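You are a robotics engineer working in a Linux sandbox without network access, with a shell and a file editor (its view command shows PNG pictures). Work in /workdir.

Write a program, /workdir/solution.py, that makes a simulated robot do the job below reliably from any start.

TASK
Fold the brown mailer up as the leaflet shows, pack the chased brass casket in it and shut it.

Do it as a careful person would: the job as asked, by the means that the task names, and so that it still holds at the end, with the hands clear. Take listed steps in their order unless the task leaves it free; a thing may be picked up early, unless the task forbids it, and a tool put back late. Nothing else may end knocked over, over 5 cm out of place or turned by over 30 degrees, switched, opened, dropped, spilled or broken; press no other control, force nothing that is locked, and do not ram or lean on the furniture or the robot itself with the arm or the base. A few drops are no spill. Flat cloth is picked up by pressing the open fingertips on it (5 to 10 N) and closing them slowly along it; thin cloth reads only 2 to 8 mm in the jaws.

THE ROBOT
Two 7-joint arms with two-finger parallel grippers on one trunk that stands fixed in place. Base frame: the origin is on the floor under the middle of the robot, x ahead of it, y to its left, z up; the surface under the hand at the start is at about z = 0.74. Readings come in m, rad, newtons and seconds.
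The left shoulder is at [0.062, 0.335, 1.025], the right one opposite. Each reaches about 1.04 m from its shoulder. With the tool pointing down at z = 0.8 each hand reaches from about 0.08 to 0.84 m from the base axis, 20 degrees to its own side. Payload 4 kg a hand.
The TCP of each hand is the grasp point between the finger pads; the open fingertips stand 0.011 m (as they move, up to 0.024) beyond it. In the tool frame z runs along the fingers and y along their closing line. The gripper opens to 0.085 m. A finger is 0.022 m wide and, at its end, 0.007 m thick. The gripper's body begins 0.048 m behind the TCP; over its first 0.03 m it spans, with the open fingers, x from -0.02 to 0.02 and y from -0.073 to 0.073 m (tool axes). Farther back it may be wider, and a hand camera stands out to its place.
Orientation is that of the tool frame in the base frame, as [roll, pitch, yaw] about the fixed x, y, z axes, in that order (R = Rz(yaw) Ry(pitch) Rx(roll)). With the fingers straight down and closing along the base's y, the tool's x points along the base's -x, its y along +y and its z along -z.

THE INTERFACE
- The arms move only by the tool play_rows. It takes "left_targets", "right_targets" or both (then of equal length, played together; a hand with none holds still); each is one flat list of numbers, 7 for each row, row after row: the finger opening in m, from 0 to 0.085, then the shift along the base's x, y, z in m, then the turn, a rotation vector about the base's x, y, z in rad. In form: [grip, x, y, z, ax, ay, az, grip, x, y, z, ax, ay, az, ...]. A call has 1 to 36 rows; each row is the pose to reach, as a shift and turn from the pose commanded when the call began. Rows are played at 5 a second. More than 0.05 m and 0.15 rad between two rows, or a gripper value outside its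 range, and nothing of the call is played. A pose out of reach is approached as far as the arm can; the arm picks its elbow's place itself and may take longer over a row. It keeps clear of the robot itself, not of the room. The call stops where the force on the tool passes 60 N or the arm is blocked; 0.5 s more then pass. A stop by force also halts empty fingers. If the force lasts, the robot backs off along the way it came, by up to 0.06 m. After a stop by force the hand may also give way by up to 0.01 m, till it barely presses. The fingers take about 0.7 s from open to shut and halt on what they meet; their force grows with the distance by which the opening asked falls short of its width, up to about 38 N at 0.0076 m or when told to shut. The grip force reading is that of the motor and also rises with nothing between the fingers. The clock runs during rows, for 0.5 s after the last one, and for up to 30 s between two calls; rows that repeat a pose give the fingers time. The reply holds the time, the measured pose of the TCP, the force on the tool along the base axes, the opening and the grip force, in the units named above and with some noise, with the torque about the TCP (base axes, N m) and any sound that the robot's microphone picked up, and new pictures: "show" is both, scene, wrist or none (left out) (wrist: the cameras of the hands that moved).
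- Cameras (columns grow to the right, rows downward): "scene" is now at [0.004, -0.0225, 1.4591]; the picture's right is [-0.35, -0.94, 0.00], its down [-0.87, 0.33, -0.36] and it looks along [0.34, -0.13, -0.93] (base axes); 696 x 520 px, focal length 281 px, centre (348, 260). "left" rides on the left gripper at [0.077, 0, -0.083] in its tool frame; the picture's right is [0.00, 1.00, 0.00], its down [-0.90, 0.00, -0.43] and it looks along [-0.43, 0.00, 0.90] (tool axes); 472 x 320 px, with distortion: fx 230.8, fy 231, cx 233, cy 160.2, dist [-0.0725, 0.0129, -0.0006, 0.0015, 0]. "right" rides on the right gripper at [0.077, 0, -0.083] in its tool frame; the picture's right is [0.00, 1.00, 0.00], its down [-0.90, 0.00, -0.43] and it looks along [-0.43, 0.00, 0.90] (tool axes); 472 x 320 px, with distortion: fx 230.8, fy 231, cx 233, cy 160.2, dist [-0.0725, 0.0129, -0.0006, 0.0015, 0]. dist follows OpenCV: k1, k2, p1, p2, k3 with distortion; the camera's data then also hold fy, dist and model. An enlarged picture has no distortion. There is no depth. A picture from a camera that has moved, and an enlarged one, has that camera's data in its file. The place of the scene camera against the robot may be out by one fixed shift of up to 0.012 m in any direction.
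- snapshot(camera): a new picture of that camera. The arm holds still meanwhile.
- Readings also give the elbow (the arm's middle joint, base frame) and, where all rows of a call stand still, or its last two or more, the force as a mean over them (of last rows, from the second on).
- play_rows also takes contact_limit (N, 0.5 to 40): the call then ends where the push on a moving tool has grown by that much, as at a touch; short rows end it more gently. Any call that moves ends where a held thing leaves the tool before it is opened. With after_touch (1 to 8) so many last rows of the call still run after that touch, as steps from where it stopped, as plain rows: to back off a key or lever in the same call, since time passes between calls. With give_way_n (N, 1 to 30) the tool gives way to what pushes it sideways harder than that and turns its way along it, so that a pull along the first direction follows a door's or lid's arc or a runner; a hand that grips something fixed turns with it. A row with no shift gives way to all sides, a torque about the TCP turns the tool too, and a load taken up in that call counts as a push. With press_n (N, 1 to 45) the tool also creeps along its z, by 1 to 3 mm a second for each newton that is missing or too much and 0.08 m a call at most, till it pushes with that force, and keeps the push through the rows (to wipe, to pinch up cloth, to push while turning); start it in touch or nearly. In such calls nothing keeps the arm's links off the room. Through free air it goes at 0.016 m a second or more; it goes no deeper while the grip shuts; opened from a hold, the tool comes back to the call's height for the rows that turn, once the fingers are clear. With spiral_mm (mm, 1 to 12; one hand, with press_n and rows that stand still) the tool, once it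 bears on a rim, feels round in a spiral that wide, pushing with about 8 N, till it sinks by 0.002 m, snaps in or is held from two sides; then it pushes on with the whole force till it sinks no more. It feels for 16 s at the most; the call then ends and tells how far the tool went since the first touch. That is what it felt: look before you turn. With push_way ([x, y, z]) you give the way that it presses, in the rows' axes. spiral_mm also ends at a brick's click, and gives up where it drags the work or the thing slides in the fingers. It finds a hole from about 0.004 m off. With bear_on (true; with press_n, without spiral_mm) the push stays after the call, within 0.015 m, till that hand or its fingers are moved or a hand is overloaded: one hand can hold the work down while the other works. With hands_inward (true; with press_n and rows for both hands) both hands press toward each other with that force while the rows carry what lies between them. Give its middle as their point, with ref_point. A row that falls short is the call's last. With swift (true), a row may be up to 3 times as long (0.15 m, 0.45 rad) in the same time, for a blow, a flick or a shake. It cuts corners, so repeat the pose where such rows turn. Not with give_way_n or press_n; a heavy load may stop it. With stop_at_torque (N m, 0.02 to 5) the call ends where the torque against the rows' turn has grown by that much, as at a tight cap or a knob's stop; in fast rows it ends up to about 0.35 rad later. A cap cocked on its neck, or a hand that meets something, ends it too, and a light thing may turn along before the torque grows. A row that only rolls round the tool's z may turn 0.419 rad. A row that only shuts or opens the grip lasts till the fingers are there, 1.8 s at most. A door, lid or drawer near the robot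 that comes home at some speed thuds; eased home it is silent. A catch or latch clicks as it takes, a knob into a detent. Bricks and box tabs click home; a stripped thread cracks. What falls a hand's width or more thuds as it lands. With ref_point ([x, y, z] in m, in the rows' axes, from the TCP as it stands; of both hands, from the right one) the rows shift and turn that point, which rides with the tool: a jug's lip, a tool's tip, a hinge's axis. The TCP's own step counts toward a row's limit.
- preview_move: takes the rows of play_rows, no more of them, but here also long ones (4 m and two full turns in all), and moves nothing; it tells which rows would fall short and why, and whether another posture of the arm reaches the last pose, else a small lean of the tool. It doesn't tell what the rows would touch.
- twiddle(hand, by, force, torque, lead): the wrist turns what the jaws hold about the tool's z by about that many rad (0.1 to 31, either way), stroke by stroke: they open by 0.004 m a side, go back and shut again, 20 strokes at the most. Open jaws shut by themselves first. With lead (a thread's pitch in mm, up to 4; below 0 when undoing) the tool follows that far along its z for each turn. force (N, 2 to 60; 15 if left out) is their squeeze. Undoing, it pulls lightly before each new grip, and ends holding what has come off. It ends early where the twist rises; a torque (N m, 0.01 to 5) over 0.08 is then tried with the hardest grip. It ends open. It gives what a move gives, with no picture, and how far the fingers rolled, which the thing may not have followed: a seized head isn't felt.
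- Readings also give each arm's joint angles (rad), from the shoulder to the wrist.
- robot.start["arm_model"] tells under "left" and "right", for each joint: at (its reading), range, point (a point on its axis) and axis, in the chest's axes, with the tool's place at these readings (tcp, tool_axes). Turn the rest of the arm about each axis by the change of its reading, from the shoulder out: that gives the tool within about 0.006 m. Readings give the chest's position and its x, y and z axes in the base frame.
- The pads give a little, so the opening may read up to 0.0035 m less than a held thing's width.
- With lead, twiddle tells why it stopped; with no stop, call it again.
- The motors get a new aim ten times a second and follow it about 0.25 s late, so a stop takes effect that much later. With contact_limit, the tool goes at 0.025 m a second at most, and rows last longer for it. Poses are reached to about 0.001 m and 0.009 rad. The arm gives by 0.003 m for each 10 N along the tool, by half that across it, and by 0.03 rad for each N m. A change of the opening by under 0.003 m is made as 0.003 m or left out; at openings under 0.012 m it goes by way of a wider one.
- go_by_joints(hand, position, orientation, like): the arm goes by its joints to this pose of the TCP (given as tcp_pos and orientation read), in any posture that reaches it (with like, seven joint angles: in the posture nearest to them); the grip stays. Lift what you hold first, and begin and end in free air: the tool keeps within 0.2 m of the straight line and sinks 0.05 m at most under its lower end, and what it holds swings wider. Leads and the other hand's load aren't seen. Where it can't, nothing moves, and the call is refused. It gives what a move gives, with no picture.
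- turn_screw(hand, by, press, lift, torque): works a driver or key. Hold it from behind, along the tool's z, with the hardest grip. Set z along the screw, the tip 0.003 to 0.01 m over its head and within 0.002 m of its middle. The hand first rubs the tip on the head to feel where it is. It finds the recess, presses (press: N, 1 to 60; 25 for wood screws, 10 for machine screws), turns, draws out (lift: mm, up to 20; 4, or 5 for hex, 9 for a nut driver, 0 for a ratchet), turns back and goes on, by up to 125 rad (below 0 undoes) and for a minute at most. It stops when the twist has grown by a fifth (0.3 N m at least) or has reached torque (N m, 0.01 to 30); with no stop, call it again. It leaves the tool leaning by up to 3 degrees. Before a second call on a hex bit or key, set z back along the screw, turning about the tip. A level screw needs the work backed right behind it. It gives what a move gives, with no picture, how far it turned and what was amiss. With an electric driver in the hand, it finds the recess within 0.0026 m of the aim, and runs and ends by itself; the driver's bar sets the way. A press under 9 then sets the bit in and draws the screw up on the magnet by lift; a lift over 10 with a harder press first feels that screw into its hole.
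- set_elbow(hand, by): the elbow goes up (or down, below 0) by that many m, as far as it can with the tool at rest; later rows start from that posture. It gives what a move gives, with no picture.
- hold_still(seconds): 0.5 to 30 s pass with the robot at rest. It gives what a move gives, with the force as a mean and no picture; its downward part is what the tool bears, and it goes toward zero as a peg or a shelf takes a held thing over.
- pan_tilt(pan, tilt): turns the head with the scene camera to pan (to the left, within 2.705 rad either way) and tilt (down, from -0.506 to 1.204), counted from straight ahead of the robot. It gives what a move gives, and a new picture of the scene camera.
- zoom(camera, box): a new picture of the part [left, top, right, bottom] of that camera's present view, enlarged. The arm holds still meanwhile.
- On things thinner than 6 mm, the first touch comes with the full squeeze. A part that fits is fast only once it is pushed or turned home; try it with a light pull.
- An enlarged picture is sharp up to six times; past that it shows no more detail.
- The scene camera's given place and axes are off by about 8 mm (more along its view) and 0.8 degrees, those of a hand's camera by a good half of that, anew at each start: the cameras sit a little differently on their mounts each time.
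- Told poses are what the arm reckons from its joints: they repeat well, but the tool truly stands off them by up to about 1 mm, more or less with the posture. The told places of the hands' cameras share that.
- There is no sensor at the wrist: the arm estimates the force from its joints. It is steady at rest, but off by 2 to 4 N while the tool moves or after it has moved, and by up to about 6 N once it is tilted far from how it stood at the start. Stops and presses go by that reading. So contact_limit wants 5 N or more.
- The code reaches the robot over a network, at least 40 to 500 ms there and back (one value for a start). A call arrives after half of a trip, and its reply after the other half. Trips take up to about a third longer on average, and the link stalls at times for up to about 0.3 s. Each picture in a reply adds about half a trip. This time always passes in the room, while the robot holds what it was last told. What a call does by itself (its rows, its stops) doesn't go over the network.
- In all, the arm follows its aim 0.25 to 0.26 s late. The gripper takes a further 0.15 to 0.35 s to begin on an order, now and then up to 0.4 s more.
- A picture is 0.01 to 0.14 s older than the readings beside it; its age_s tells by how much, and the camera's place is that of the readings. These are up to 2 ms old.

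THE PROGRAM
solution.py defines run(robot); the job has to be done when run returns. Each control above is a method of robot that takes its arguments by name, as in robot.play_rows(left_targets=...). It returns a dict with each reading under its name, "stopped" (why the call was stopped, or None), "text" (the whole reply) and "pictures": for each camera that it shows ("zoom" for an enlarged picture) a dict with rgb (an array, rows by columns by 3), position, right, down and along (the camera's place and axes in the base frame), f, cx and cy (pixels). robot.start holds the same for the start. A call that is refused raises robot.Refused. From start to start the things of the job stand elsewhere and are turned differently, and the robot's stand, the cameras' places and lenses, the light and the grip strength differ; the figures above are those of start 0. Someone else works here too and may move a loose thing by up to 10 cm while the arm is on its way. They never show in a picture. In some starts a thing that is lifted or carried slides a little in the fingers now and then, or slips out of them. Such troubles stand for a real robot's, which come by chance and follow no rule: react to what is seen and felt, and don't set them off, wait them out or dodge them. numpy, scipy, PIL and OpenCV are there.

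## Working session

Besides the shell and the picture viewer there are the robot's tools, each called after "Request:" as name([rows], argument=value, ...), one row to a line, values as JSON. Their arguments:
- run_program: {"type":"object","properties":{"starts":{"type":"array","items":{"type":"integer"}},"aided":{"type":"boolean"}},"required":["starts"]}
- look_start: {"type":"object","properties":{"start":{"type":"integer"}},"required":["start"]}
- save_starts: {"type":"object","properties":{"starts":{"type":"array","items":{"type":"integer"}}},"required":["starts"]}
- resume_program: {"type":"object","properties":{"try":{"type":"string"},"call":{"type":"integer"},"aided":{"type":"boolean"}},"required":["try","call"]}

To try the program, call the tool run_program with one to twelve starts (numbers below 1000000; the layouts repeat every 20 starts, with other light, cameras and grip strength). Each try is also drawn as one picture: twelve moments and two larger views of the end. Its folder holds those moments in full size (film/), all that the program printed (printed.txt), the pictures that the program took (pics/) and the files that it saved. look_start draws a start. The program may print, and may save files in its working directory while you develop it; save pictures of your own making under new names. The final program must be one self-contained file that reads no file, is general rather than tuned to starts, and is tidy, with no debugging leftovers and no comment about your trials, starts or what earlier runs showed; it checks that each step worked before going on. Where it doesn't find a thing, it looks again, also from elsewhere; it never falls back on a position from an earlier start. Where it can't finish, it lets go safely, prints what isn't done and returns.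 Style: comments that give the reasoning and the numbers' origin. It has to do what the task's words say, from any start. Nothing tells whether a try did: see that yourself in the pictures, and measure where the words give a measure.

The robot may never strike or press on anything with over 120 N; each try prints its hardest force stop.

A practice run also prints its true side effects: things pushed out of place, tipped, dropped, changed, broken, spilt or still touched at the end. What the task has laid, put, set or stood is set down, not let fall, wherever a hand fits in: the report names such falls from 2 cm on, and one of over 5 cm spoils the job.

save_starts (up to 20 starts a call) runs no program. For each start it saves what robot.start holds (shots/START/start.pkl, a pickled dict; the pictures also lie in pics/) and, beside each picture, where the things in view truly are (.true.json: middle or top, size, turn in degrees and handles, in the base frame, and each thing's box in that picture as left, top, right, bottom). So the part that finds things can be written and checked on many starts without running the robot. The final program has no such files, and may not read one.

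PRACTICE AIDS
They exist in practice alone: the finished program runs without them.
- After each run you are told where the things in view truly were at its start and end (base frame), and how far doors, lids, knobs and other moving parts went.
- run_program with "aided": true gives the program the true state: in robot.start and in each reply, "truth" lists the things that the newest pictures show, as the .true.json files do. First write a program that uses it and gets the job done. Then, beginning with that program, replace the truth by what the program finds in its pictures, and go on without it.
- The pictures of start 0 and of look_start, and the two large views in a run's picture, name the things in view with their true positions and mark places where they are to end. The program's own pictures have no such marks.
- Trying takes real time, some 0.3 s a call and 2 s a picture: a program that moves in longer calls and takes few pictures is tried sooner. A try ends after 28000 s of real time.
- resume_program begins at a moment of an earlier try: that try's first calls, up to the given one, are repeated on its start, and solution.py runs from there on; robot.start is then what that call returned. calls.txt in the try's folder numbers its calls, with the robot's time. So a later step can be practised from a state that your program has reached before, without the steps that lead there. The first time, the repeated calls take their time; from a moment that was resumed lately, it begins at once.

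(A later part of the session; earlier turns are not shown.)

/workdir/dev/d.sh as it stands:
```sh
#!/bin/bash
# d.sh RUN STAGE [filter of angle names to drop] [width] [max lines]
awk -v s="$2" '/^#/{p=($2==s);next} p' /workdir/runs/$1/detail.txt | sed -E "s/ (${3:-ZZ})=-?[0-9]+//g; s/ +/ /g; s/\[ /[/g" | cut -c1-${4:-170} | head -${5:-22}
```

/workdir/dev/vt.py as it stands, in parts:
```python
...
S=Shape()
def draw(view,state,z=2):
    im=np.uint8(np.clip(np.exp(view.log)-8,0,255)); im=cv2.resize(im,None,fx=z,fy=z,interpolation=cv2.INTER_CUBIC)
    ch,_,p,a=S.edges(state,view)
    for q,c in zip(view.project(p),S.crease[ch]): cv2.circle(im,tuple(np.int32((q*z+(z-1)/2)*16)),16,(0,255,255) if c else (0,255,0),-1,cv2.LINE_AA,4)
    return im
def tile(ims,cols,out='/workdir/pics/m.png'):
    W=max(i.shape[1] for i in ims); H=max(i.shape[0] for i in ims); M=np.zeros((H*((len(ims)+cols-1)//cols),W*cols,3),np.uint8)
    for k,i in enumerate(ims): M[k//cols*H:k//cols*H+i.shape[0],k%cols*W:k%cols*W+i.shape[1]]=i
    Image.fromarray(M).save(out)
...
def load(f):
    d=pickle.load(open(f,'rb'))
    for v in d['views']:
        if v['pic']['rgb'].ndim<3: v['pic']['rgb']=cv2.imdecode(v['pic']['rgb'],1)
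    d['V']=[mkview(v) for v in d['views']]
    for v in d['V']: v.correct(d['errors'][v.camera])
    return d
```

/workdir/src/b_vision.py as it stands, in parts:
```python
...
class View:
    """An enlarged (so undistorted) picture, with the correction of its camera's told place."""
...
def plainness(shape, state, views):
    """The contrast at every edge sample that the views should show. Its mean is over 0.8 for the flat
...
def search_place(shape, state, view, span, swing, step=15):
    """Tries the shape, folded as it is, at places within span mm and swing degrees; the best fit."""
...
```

View /workdir/pics/m.png

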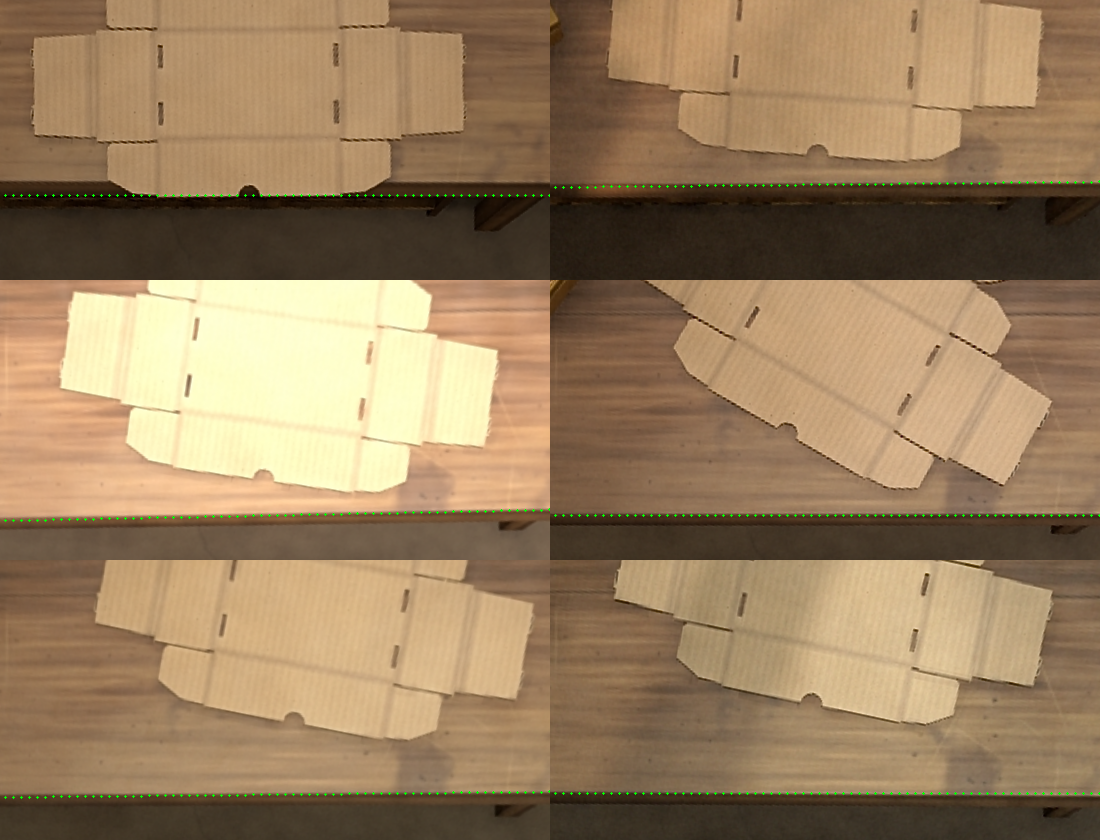

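```bash
cd /workdir && cat > dev/v13.py <<'E'
exec(open('/workdir/dev/vt.py').read())
import json
def pic(r,n):
    j=json.load(open(f'/workdir/runs/{r}/pics/{n}.json')); j['rgb']=np.array(Image.open(f'/workdir/runs/{r}/pics/{n}.png').convert('RGB')); return j
if __name__=='__main__':
    ims=[]
    for n in ('004_zoom','006_zoom','008_zoom'):
        p=pic('057_start39',n); v=View('scene',p,np.zeros((0,4)))
        st=search_place(S,np.r_[430,-110,-90,np.zeros(len(S.names)-1)],v,260,180)
        print(st[:3],plainness(S,st,[v]).mean()); ims.append(draw(v,st,1))
    tile(ims,2)
E
python3 dev/v13.py; cat runs/057_start39/calls.txt | head -16 | cut -c1-150; grep -h '"brown mailer"' -A8 shots/19/pics/*scene*.true.json | head -12; ls shots | tr '\n' ' '
```

```text
[ 467.96 -100.28  -78.61] 0.45089392779270804
[469.06 -89.92 -78.69] 0.44107094473150654
[ 464.11 -100.29  -78.88] 0.4781719438842548
1 3.0 s go_by_joints
2 4.8 s go_by_joints
3 6.2 s pan_tilt
4 6.3 s zoom
5 9.6 s pan_tilt
6 9.7 s zoom
7 12.8 s pan_tilt
8 12.9 s zoom
9 16.1 s pan_tilt
10 16.2 s zoom
11 19.4 s pan_tilt
12 19.5 s zoom
13 22.8 s pan_tilt
14 23.0 s zoom
15 25.8 s play_rows
16 26.5 s play_rows
{"time_s": 0.0, "things": [{"name": "brown mailer", "centre": [0.446, -0.093, 0.741], "size": [0.186, 0.108, 0.003], "yaw": -78.0, "tilt": 0, "foot_top_z": [0.74, 0.743], "box": [367, 284, 439, 323]}, {"name": "chased brass casket", "centre": [0.527, 0.199, 0.756], "size": [0.092, 0.052, 0.031], "yaw": -119.0, "tilt": 0, "foot_top_z": [0.74, 0.771], "box": [290, 251, 324, 281]}, {"name": "brown mailer inside", "top": [0.45, -0.092, 0.743], "size": [0.142, 0.081], "yaw": -78.0}, {"name": "brown mailer left back ear", "centre": [0.502, 0.035, 0.741], "handles": [[0.495, 0.052, 0.741]], "moves": "turns", "axis": [0.98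, 0.21, 0.0], "pivot": [0.509, 0.012, 0.741], "now": 0.0, "shut_open": [90.0, 0.0], "box": [350, 273, 368, 289]}, {"name": "brown mailer left lid wing", "centre": [0.586, 0.041, 0.741], "handles": [[0.592, 0.063, 0.741]], "moves": "turns", "axis": [0.98, 0.21, 0.0], "pivot": [0.588, 0.021, 0.741], "now": 0.0, "shut_open": [90.0, 0.0], "box": [351, 248, 369, 272]}, {"name": "brown mailer left inner wall", "centre": [0.408, 0.088, 0.741], "handles": [[0.404, 0.108, 0.741]], "moves": "turns", "axis": [0.98, 0.21, 0.0], "pivot": [0.414, 0.061, 0.741], "now": 0.0, "shut_open": [90.0, 0.0], "box": [326, 291, 348, 324]}, {"name": "brown mailer right outer wall", "centre": [0.471, -0.212, 0.741], "moves": "turns", "axis": [-0.98, -0.21, 0.0], "pivot": [0.465, -0.184, 0.741], "now": -0.0, "shut_open": [90.0, 0.0], "box": [430, 283, 459, 319]}, {"name": "brown mailer left wall top", "centre": [0.414, 0.058, 0.741], "moves": "turns", "axis": [0.98, 0.21, 0.0], "pivot": [0.415, 0.054, 0.741], "now": 0.0, "shut_open": [90.0, 0.0], "box": [346, 290, 351, 323]}, {"name": "brown mailer right wall top", "centre": [0.478, -0.243, 0.741], "moves": "turns", "axis": [-0.98, -0.21, 0.0], "pivot": [0.477, -0.24, 0.741], "now": 0.0, "shut_open": [90.0, 0.0], "box": [449, 284, 461, 316]}, {"name": "brown mailer right back ear", "centre": [0.549, -0.187, 0.741], "handles": [[0.549, -0.206, 0.741]], "moves": "turns", "axis": [-0.98, -0.21, 0.0], "pivot": [0.546, -0.164, 0.741], "now": 0.0, "shut_open": [90.0, 0.0], "box": [424, 269, 444, 284]}, {"name": "brown mailer right inner wall", "centre": [0.484, -0.274, 0.741], "handles": [[0.488, -0.294, 0.741]], "moves": "turns", "axis": [-0.98, -0.21, 0.0], "pivot": [0.478, -0.247, 0.741], "now": 0.0, "shut_open": [90.0, 0.0], "box": [451, 284, 480, 316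]}, {"name": "brown mailer left outer wall", "centre": [0.421, 0.027, 0.741], "moves": "turns", "axis": [0.98, 0.21, 0.0], "pivot": [0.427, -0.002, 0.741], "now": -0.0, "shut_open": [90.0, 0.0], "box": [347, 288, 372, 325]}, {"name": "brown mailer right front ear", "centre": [0.39, -0.221, 0.741], "handles": [[0.397, -0.238, 0.741]], "moves": "turns", "axis": [-0.98, -0.21, 0.0], "pivot": [0.383, -0.198, 0.741], "now": -0.0, "shut_open": [90.0, 0.0], "box": [438, 318, 459, 337]}, {"name": "brown mailer right lid wing", "centre": [0.628, -0.16, 0.741], "handles": [[0.643, -0.176, 0.741]], "moves": "turns", "axis": [-0.98, -0.21, 0.0], "pivot": [0.621, -0.14, 0.741], "now": 0.0, "shut_open": [90.0, 0.0], "box": [415, 245, 433, 269]}, {"name": "brown mailer back wall", "centre": [0.527, -0.076, 0.741], "moves": "turns", "axis": [0.21, -0.98, 0.0], "pivot": [0.499, -0.082, 0.741], "now": -0.0, "shut_open": [90.0, 0.0], "box": [366, 269, 428, 288]}, {"name": "brown mailer front wall", "centre": [0.366, -0.11, 0.741], "moves": "turns", "axis": [-0.21, 0.98, 0.0], "pivot": [0.393, -0.104, 0.741], "now": 0.0, "shut_open": [90.0, 0.0], "box": [373, 318, 443, 343]}]}
0 1 10 11 12 13 14 15 16 17 18 19 2 3 4 5 6 7 8 9 
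```

View /workdir/pics/m.png

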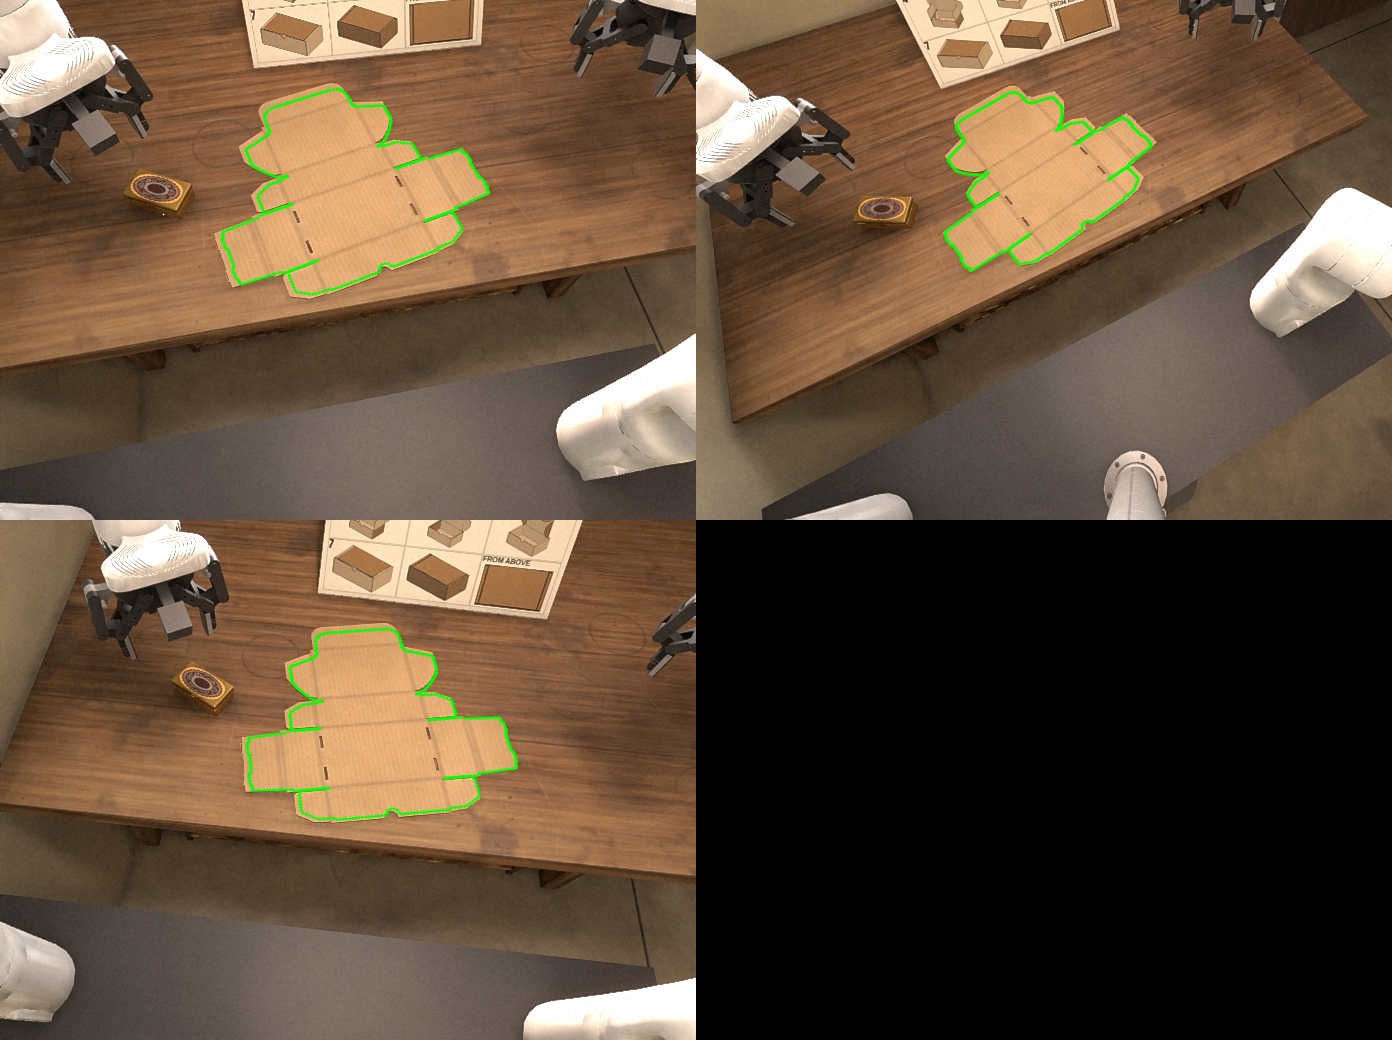

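```bash
cd /workdir && sed -n 1343,1346p runs/057_start29/solution.py; F='RWT|RIW|LWT|LIW|ROW|LOW|RBE|LBE|RFE|LFE|BW|FW|RLW|LLW'; dev/d.sh 057_start29 shut "$F" 330 8; echo; dev/d.sh 057_start35 shut "$F" 250 22; echo; dev/d.sh 057_start29 pack "$F" 250 32
```

```text
        arms.go({"left": [box.tip((-190, 40, 150), down(90)), box.tip((-130, 105, 130), down(180))],
                 "right": [box.tip((150, -40, 180), down()), self.on_flap(rise, tuck, 27, 0, 1, 25)]})
        arms.move("left", [box.tip(p, down(180)) for p in ((22, 105, 110), (22, 85, 26))])
        arms.move("left", [box.tip((22, 66, 26), down(180))], 4)
356 890 play l [-130.4 104.4 129.4] o0.0 F[-0.6 -0.8 0.8] r [20.9 -36.1 176.8] o0.0 F[-0.2 0.1 0.1] | L=30 TF=54 | [-0.1 0.8 -0.2] 0 
357 893 play l [11.9 103.3 111. ] o0.0 F[-0.3 -0.6 -0.8] | L=30 TF=54 | [-0.1 0.7 -0.2] 0 left hand out of reach, approached as far as the arm can: row 4 (row 4: joint 4 at its end (1 is at the shoulder); short by 0.009 
358 894 play r [21.7 -35.6 212.3] o0.0 F[0.2 -0.7 -1.1] | L=30 TF=54 | [-0. 0.8 -0.1] 0 
359 895 play r [21. -36.3 220.2] o0.0 F[-0. 0.7 -1.3] | L=30 TF=54 | [-0. 0.8 -0.1] 0 
360 898 play l [11.1 102.3 123.3] o0.0 F[-1.1 -1.1 -0.9] | L=30 TF=54 | [-0. 0.8 -0.1] 0 left hand out of reach, approached as far as the arm can: row 2 (row 2: joint 4 at its end (1 is at the shoulder); short by 0.011 
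361 900 play l [9.6 100.9 144.5] o0.0 F[-0.3 -1.1 -0.1] | L=30 TF=54 | [-0. 0.8 -0.1] 0 left hand out of reach, approached as far as the arm can: row 2 (row 2: joint 4 at its end (1 is at the shoulder); short by 0.008 
362 903 go_b r [235.4 -57.3 221.9] o0.0 F[-0.5 0.4 -0.2] | L=30 TF=54 | [-0. 0.8 -0.1] 0 
363 913 go_b l [-362.8 -11.1 221.5] o0.0 F[0.3 0.6 -0.5] | L=30 TF=54 | [-0.1 0.8 -0.1] 0 

315 699 play l [-129.6 104.4 130. ] o0.0 F[1.8 -2.2 -1.2] r [21.2 -35.5 176.4] o0.0 F[0.3 -0.1 0.5] | L=30 TF=54 | [0.4 0.5 0.1] 0 
316 702 play l [22. 84.2 25.6] o0.0 F[0.9 -2.3 -1.7] | L=30 TF=54 | [0.4 0.2 0.2] 0 
317 705 play l [21.8 66.1 25.6] o0.0 F[-0.4 -1.4 -0.4] | L=30 TF=54 | [0.2 0.4 0.1] 0 
318 712 play r [21.1 -58.8 65.5] o0.0 F[1. -2.4 2.6] | L=68 TF=103 | [1. 0.9 0.2] 0 
319 714 play r [21. -58.7 56.3] o0.0 F[2. -4.9 14.3] | L=73 TF=104 | [1. 0.9 0.2] 0 
320 716 play l [-0.4 12.3 104.1] o0.0 F[1.6 -1.9 -1.1] | L=73 TF=104 | [1. 0.9 0.2] 0 
321 719 play l [-0.1 -4.8 76.7] o0.0 F[0.1 -1.2 1.6] | L=74 TF=104 | [1.2 1. 0.1] 0 
322 721 play r [21.4 -85.9 78.5] o0.0 F[-0. 1.4 0.7] | L=74 TF=101 | [1.2 1. 0.1] 0 
323 723 play r [209.1 -33.6 150. ] o0.0 F[-0.2 0. 0.6] | L=74 TF=101 | [1.2 1. 0.1] 0 
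327 727 play l [-0.4 -8. 63.3] o0.0 F[1.3 -1.1 -1.5] | L=85 TF=94 | [0.7 1. -0.1] 0 
328 733 play l [-0.1 -8.1 56.3] o0.0 F[-7.7 -7.2 22. ] | L=92 TF=88 | [1.1 0.5 -0.1] 0 
329 734 play l [0.1 -7.7 72.7] o0.0 F[1.2 -2.2 -1.3] | L=92 TF=88 | [1.1 0.4 -0.1] 0 
330 738 play l [-170.1 0.1 149.1] o0.0 F[1.3 -3.7 -1.7] | L=92 | [1.2 0.2 0. ] 0 
331 746 hold | L=92 | [1.2 0.2 0. ] 0 
332 750 play l [-182.2 -9. 150.5] o0.0 F[1.5 -2.1 -0.5] | L=92 | [1.2 0.2 0. ] 0 the left upper arm leant on something, up to 65 N | hardest press of base, trunk or arm so far: 64 N | stopped in row 9 (left hand): the arm was blocked (upper arm on so

casket scene None ([0.473, 0.155, 0.756], 142.0)
casket right None ([0.473, 0.155, 0.756], 142.0)
casket left None ([0.473, 0.155, 0.756], 142.0)
casket scene [471. 157. 147.] ([0.473, 0.155, 0.756], 142.0)
306 790 play l [-326.2 28.3 207.4] o80.4 F[-0.7 -1.3 -1.4] | L=-28 TF=54 | [-0.6 0.3 -0.1] 0 
307 791 play l [-326.1 28.5 117.7] o80.4 F[-0.2 -1.6 -0.1] | L=-28 TF=54 | [-0.7 0.3 -0.1] 0 
casket left [473.5 156. 142. ] ([0.473, 0.155, 0.756], 142.0)
309 794 play l [-325.2 30.7 56.8] o80.4 F[0. -1.3 -0.8] | L=-28 TF=54 | [-0.8 0.3 -0.1] 0 
casket left [474. 156. 142.] ([0.473, 0.155, 0.756], 142.0)
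311 795 play l [-324.8 30.9 52.9] o80.4 F[0.1 -0.8 -1.2] | L=-28 TF=54 | [-0.8 0.3 -0.1] 0 
312 798 play l [-324.9 31.7 21.6] o80.4 F[0.5 -0.5 -0.1] | L=-28 TF=54 | [-0.8 0.3 -0.1] 0 
313 800 play l [-324.8 31.6 14.2] o51.6 F[0.8 -0.4 0.1] | L=-28 TF=54 | [-0.8 0.3 -0.1] 0 
314 802 play l [-325. 30.7 30.3] o51.6 F[0.2 -0.8 -1.7] | L=-28 TF=54 | [-0.8 0.3 -0.1] 0 
315 805 play l [-175.4 -50.1 82.4] o40.4 F[-0.5 -1.5 0. ] | | [-0.7 0.3 -0.1] 0 stopped in row 12 (left hand): the held thing left the tool; the commanded pose is now the measured one
316 806 play r [212. -34.5 184.5] o0.0 F[-0.3 0.2 -2.4] | L=-28 | [-0.6 0.3 -0.1] 0 
317 808 play r [212.2 -34.2 219.8] o0.0 F[0.4 -0.3 -1.4] | L=-28 TF=54 | [-0.6 0.3 -0.1] 0 
318 810 play l [-175.8 -50. 117.2] o40.4 F[0.3 -0.8 -0.2] | L=-28 TF=54 | [-0.6 0.3 -0.1] 0 
319 812 play l [-175.4 -50.4 220.4] o40.4 F[-0.4 0.2 -0.6] | L=-28 TF=54 | [-0.8 0.3 -0.1] 0 
320 815 go_b r [236.6 -53.1 221.8] o0.0 F[-1.4 0.5 -0.6] | L=-28 TF=54 | [-0.8 0.3 -0.1] 0 
321 821 go_b l [-362. -10.1 223.9] o40.4 F[0.4 -0.3 -0.4] | L=-28 TF=54 | [-0.6 0.3 -0.1] 0 
322 823 play l [-211. -5.2 149.7] o0.0 F[0.1 -0.8 0.3] r [207.5 -36. 150.7] o0.0 F[0.7 1.2 -0.9] | TF=54 | [-0.8 0.3 -0.1] 0 
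casket scene None ([0.405, 0.006, 0.756], 96.0)
casket right None ([0.405, 0.006, 0.756], 96.0)
casket left None ([0.405, 0.006, 0.756], 96.0)
casket scene [402. 7. 96.] ([0.405, 0.006, 0.756], 96.0)
330 832 play l [-180.8 -51.9 207.9] o80.0 F[-0.8 -0. 1.1] | TF=54 | [-0.7 0.3 -0. ] 0 
331 833 play l [-182.1 -51.9 117.7] o80.0 F[-0.7 -0.4 -1. ] | | [-0.7 0.2 0. ] 0 
casket left [406. 5.5 96. ] ([0.405, 0.006, 0.756], 96.0)
333 835 play l [-179.3 -47.6 58.1] o80.0 F[-0.4 -0.8 0.2] | | [-0.7 0.2 0. ] 0 
casket left [406.5 5.5 96. ] ([0.405, 0.006, 0.756], 96.0)
335 837 play l [-179.3 -47.9 53.1] o80.0 F[-0.1 -0.5 0.5] | | [-0.7 0.2 0. ] 0 
336 840 play l [-179.8 -47.6 21.3] o80.0 F[0.1 -0.2 -0.5] | | [-0.7 0.2 0. ] 0 
```

```bash
cd /workdir && cat dev/mock.py | head -90; cat dev/m3.py | head -40
```

```text
import sys,json
exec(open('/workdir/dev/vt.py').read())
exec(open('/workdir/src/c_job.py').read())
Rot=Rotation; rv=lambda v: Rot.from_rotvec(v).as_matrix(); rlog=rotvec
class Arm:
    def __init__(s,start,h):
        m=start['arm_model'][h]; s.q0=np.array(m['at']); s.lim=np.array(m['range']); s.pt=np.array(m['point']); s.ax=np.array([unit(a) for a in m['axis']])
        s.tcp=np.array(m['tcp']); s.R0=Rot.from_matrix(np.array(m['tool_axes']).T).as_matrix(); s.o=np.array(start['chest position']); s.C=np.array(start['chest axes']).T
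    def fk(s,q):
        R=s.C.copy(); t=s.o.copy(); P=[]; A=[]
        for p,a,Q in zip(s.pt,s.ax,rv(s.ax*(q-s.q0)[:,None])):
            P.append(R@p+t); A.append(R@a); t=t+R@(p-Q@p); R=R@Q
        return R@s.tcp+t,R@s.R0,np.array(P),np.array(A)
    def follow(s,q,p1,R1,n=3):
        for k in range(n):
            p,R,P,A=s.fk(q); J=np.vstack([np.cross(A,p-P).T,A.T]); e=np.r_[p1-p,rlog(R1@R.T)]
            q=q+J.T@np.linalg.solve(J@J.T+1e-4*np.eye(6),e/max(1,n-1-k))
        return q,P
class Robot:
    class Refused(Exception): pass
    def __init__(s,n):
        s.start=pickle.load(open(f'/workdir/shots/{n}/start.pkl','rb')); s.r=dict(s.start,text='',stopped=None); s.t=0
        s.arm={h:Arm(s.start,h) for h in HAND.values()}; s.q={h:np.array(s.start[h+'_joint angles']) for h in HAND.values()}
        s.p={h:(np.array(s.r[h+'_tcp_pos']),Rot.from_euler('xyz',s.r[h+'_orientation']).as_matrix()) for h in HAND.values()}; s.trace=[]
    def hold_still(s,seconds): s.t+=seconds; return s.r
    def pan_tilt(s,**k): return dict(s.r,pictures=s.start['pictures'])
    def play_rows(s,**k):
        s.r=dict(s.r,stopped=None)
        for h in HAND.values():
            if h+'_targets' not in k: continue
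            p0,R0=s.p[h]; rows=np.reshape(k[h+'_targets'],(-1,7)); prev=np.zeros(7)
            for r in rows:
                assert np.linalg.norm(r[1:4]-prev[1:4])<.05 and np.linalg.norm(rlog(rv(r[4:])@rv(prev[4:]).T))<.15; prev=r
                s.p[h]=(p0+r[1:4],rv(r[4:])@R0); s.q[h],P=s.arm[h].follow(s.q[h],*s.p[h]); s.trace.append((h,s.q[h],P[3],s.p[h]))
            s.r.update({h+'_tcp_pos':s.p[h][0],h+'_orientation':Rot.from_matrix(s.p[h][1]).as_euler('xyz'),h+'_opening':max(r[0],.003),h+'_joint angles':s.q[h],h+'_elbow':P[3]})
        s.t+=len(rows)*.2+.9
        return s.r
class Mock(Job):
    def survey(s):
        d=s.arms.robot.start; v=View('scene',d['pictures']['scene'],arm_spheres(FakeArms(d),'scene'))
        J=json.load(open(f'/workdir/shots/{s.n}/pics/000_scene.true.json')); J=J if isinstance(J,list) else J.get('things',J); T={t['name']:t for t in J}
        s.state[:3]=truepose(T); s.state=refine(S,s.state,[v],np.r_[1e-3,1e-3,1e-3,np.zeros(len(s.state)-3)],{'scene':np.zeros(6)},(25,16,12,8,6,4,3))
        s.eyes.view=lambda c,p: v
        st=s.state.copy(); g=globals(); keep={k:g[k] for k in('search_place','refine')}
        g['search_place']=g['refine']=lambda *a,**k: st.copy()
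        try: Job.survey(s)
        finally: g.update(keep)
        s.true_casket=s.casket; g['find_casket0']=g.get('find_casket0',find_casket); s.places=[]
    def fit(s,state,views,slacks):
        s.places.append(state[:3].copy()); return state
    def pack(s):
        g=globals(); g['find_casket']=lambda *a,**k: s.true_casket
        try: Job.pack(s)
        finally: g['find_casket']=g['find_casket0']
def trial(n,verbose=False):
    R=Robot(n); j=Mock(R); j.n=n; out=[]
    for f,*a in j.steps():
        R.trace=[]; f(*a); name=f.__name__+''.join(map(str,a)); s=''
        for h in HAND.values():
            T=[t for t in R.trace if t[0]==h]
            if not T: continue
            q=np.array([t[1] for t in T]); e=np.array([t[2] for t in T]); lim=R.arm[h].lim
            m=np.minimum(q-lim[:,0],lim[:,1]-q).min(0); y=abs(e[:,1]).max()
            bad=[f'J{i+1}:{x:.2f}' for i,x in enumerate(m) if x<(.25 if verbose else .1)]+([f'ey={y:.2f}'] if y>(.33 if h=='left' else .6) else [])+([f'ez={e[:,2].min():.2f}'] if e[:,2].min()<1.1 else [])
            if bad: s+=f' {h[0]}['+' '.join(bad)+']'
        if s: out.append(name+s)
        if name=='slide': print(n,'strokes',len(j.places),j.state[:3].round(0),'edge',round(j.table.inside(j.box.origin)),'gap',round(j.table.clearance(j.box.world([(u,266,0) for u in range(-70,51,10)]))),'casket',round(j.casket_gap(j.box.world([(-217,v,0) for v in range(-60,180,10)]))),end=' | ')
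    print(round(R.t),'s;','; '.join(out),flush=True)
if __name__=='__main__':
    for n in map(int,sys.argv[1:]): trial(n,len(sys.argv)==2)
__name__="x"; exec(open("/workdir/dev/m2.py").read())
R=Robot(5); front=Frame(430,-110,-90)
for s,side,q0,outs in ((1,-1,[-1.35,0.62,-1.55,2.2,0.58,0.98,2.2],(.2,)),(-1,1,[0.45,0.25,-0.35,2.0,0,0.75,2.0],(.03,))):
    A=R.arm[HAND[s]]
    for out in outs:
        p=Frame(345,-140,-90).tip((s*210,-20,150),down(-s*25,right=s*8)); q=solve(A,p.tcp/1000,p.R,np.array(q0),side,out)
        p=front.tip((s*300,0,235),down(-s*30),85); q,P=A.follow(q,p.tcp/1000,p.R,30); print(s,q.round(2),P[3])
```

```bash
cd /workdir
cat > dev/v14.py <<'E'
import pickle,glob,sys,numpy as np
np.set_printoptions(precision=2,suppress=True,linewidth=200)
for r in sys.argv[1:]:
    out=[]
    for f in sorted(glob.glob(f'/workdir/runs/{r}/look*.pkl')):
        d=pickle.load(open(f,'rb'))
        if not d['views']: continue
        R=d['views'][-1]['reply']; out.append((d['stage'],R['left_elbow'][1],R['left_joint angles'],d['est'][:3]))
    print(r,out[-1][3].round(0),' '.join(f'{o[1]*100:.0f}' for o in out))
    for o in out[-3:]: print('    ',o[0],np.array(o[2]))
E
python3 dev/v14.py 057_start35 057_start29 057_start27 057_start31 057_start33 057_start38 055_start20 055_start24 | cut -c1-200; grep -n "^357\|^332" runs/057_start29/detail.txt runs/057_start35/detail.txt | grep -o "left hand out.*\|the left upper.*" | cut -c1-500
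```

```text
057_start35 [ 465. -130.  -86.] 31 25 29 31 31 31 32 31 32 31 18 17 17 17 17 31 31 32 30 31 29 15 29 34 34 14
     pack [-0.    0.56 -0.73  1.74  0.31  0.91  1.9 ]
     lower_lid [-0.    0.55 -0.73  1.74  0.31  0.91  1.89]
     shut [ 0.51  1.24 -0.85  0.67  0.49  1.61 -1.05]
057_start29 [ 469. -171.  -85.] 31 28 28 28 28 28 28 28 28 28 28 14 14 14 14 14 28 28 29 27 27 26 12 26 26 27 27 26 26 26
     shut [ 0.38  0.51 -0.27  1.66  0.01  0.91  2.1 ]
     shut [ 0.39  0.51 -0.24  1.67  0.    0.9   2.1 ]
     shut [ 0.38  0.51 -0.27  1.66  0.03  0.9   2.07]
057_start27 [ 470. -135.  -83.] 31 29 29 29 30 30 29 30 29 16 16 16 16 16 29 29 30 28 28 27 13 27 30 30 7 31
     lower_lid [ 0.19  0.49 -0.43  1.73  0.11  0.89  2.07]
     shut [ 0.75  1.14  0.12  0.65 -0.36  1.61 -0.75]
     shut [ 0.12  0.52 -0.55  1.72  0.18  0.9   2.  ]
057_start31 [ 469. -132.  -88.] 31 27 29 30 30 30 30 30 30 17 17 17 17 16 30 30 31 29 29 28 14 28 30 29 9 35
     lower_lid [ 0.21  0.48 -0.39  1.75  0.07  0.87  2.11]
     shut [ 0.7   1.15 -0.09  0.63 -0.16  1.61 -0.76]
     shut [-0.04  0.59 -0.8   1.72  0.37  0.93  1.84]
057_start33 [ 471. -138.  -88.] 31 28 29 29 29 30 30 29 30 30 17 16 16 16 16 30 30 30 29 29 28 14 28 27 28 29 28 8 33
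     lower_lid [ 0.27  0.48 -0.33  1.73  0.04  0.88  2.13]
     shut [ 0.73  1.17  0.01  0.6  -0.25  1.63 -0.74]
     shut [ 0.04  0.56 -0.69  1.72  0.29  0.91  1.9 ]
057_start38 [ 476. -144.  -85.] 31 28 29 29 29 29 29 29 29 16 16 16 16 15 29 29 30 28 28 27 14 28 27 26 7 31
     lower_lid [ 0.38  0.47 -0.17  1.72 -0.06  0.88  2.2 ]
     shut [ 0.74  1.17  0.08  0.58 -0.32  1.64 -0.77]
     shut [ 0.1   0.55 -0.59  1.69  0.23  0.91  1.96]
055_start20 [ 472. -129.  -82.] 31 26 29 30 30 30 30 31 30 29 30 30 18 18 18 18 15 30 29 31 28 28 27 15 28 28 28 7 30
     lower_lid [ 0.3   0.46 -0.25  1.75 -0.01  0.87  2.18]
     shut [ 0.77  1.11  0.22  0.72 -0.44  1.58 -0.73]
     shut [ 0.18  0.49 -0.43  1.74  0.1   0.88  2.09]
055_start24 [ 479. -135.  -88.] 31 24 28 30 30 30 31 30 30 30 19 19 19 19 16 30 30 31 29 30 28 16 28 28 28 8 34
     lower_lid [ 0.29  0.48 -0.28  1.71  0.01  0.89  2.16]
     shut [ 0.71  1.18 -0.04  0.57 -0.2   1.65 -0.74]
     shut [-0.    0.58 -0.74  1.69  0.33  0.93  1.89]
left hand out of reach, approached as far as the arm can: row 4 (row 4: joint 4 at its end (1 is at the shoulder); short by 0.009 
the left upper arm leant on something, up to 65 N | hardest press of base, trunk or arm so far: 64 N | stopped in row 9 (left hand): the arm was blocked (upper arm on something outside); the commanded pose is now the measured one
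```

```bash
cd /workdir && cat > dev/v15.py <<'E'
import pickle,glob,sys,numpy as np
np.set_printoptions(precision=2,suppress=True,linewidth=200)
for r in sorted(glob.glob('/workdir/runs/05[57]_*')):
    for f in sorted(glob.glob(f'{r}/look*.pkl')):
        d=pickle.load(open(f,'rb'))
        if d['stage']!='pack': continue
        R=max((v['reply'] for v in d['views']),key=lambda R:R['left_elbow'][1]); R0=d['views'][0]['reply']
        print(r[-11:],'park',round(R0['left_elbow'][1],2),'max',round(R['left_elbow'][1],2),np.array(R['left_tcp_pos']),np.array(R['left_joint angles']))
print(np.array(pickle.load(open('/workdir/shots/0/start.pkl','rb'))['arm_model']['left']['range']).T)
E
python3 dev/v15.py | cut -c1-160; cat dev/m2.py | head -30
```

```text
055_start20 park 0.28 max 0.28 [0.45 0.08 0.91] [ 0.3   0.46 -0.25  1.75 -0.01  0.87  2.19]
055_start22 park 0.27 max 0.29 [0.45 0.06 0.91] [ 0.24  0.51 -0.42  1.7   0.11  0.9   2.05]
055_start23 park 0.29 max 0.29 [0.44 0.09 0.91] [ 0.24  0.47 -0.35  1.75  0.04  0.87  2.14]
055_start24 park 0.28 max 0.29 [0.44 0.19 0.87] [ 0.26  0.47 -0.12  1.89  0.08  0.8   1.69]
055_start25 park 0.28 max 0.31 [0.44 0.08 0.91] [ 0.15  0.49 -0.48  1.74  0.14  0.88  2.05]
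057_start27 park 0.27 max 0.3 [0.45 0.08 0.91] [ 0.19  0.49 -0.43  1.73  0.11  0.88  2.07]
057_start29 park 0.26 max 0.26 [0.45 0.04 0.91] [ 0.37  0.51 -0.28  1.67  0.03  0.89  2.08]
057_start29 park 0.26 max 0.27 [0.45 0.04 0.91] [ 0.31  0.52 -0.37  1.68  0.09  0.9   2.03]
057_start31 park 0.28 max 0.3 [0.44 0.08 0.91] [ 0.21  0.48 -0.39  1.75  0.07  0.87  2.11]
057_start33 park 0.28 max 0.29 [0.42 0.21 0.87] [ 0.3   0.41 -0.03  1.99  0.02  0.75  1.33]
057_start33 park 0.27 max 0.28 [0.45 0.07 0.91] [ 0.32  0.48 -0.27  1.72  0.02  0.89  2.15]
057_start33 park 0.28 max 0.29 [0.45 0.07 0.91] [ 0.27  0.48 -0.33  1.73  0.04  0.88  2.13]
057_start35 park 0.29 max 0.34 [0.44 0.08 0.91] [-0.    0.56 -0.73  1.74  0.31  0.91  1.9 ]
057_start38 park 0.28 max 0.33 [0.5  0.25 0.81] [ 0.04  0.65 -0.18  1.81  0.17  0.7   2.27]
[[-3.05 -2.2  -3.05  0.03 -3.05 -2.04 -3.05]
 [ 3.05  2.2   3.05  2.53  3.05  2.04  3.05]]
exec(open('/workdir/dev/mock.py').read().split("if __name__")[0])
from scipy.optimize import least_squares
def solve(A,p1,R1,q,side,out):
    def res(x):
        p,R,P,_=A.fk(x); w=unit(P[5]-P[1]); lat=unit(np.cross([0,0,1],w))*side
        return np.r_[(p-p1)*100,rlog(R@R1.T)*30,((P[3]-P[1])@lat-out)*10,(x-q)*0.02]
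    return least_squares(res,q).x
def record(n,place):
    R=Robot(n); j=Mock(R); j.n=n; seq=[]
    for f,*a in j.steps():
        if f.__name__=='slide': j.state[:3]=place; j.look(); R.trace=[]; rest=dict(R.p); continue
        R.trace=[]; f(*a)
        if f.__name__!='survey': seq.append((f.__name__[:8]+''.join(map(str,a)),R.trace))
    return R,rest,seq
if __name__=='__main__':
  for place in ((320,-130,-90),(365,-165,-90)):
    R,rest,seq=record(5,place)
    for h,side,q0 in (('right',-1,[-.5,.8,-.8,1.8,.6,.6,2.4]),('left',1,[.3,.7,-.4,1.8,.4,.6,2.2])):
        A=R.arm[h]
        for out in ((.03,.07) if side>0 else (.12,.18,.22,.26)):
            q=solve(A,*rest[h],np.array(q0),side,out); qs=q.copy(); best={}; j7=set()
            for name,T in seq:
                for t in T:
                    if t[0]!=h: continue
                    q,P=A.follow(q,*t[3]); m=np.minimum(q-A.lim[:,0],A.lim[:,1]-q)
                    for k,x in (('J4',m[3]),('J6',m[5]),('J7',m[6]),('ey',-abs(P[3][1])),('ez',P[3][2]),('in',P[3][1]*side)):
                        if k not in best or x<best[k][0]: best[k]=(x,name)
                    if m[6]<.1: j7.add(name)
            print(place[0],h[0],out,qs.round(1),' '.join(f'{k}={x:.2f}@{n}' for k,(x,n) in best.items()),*j7)
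```

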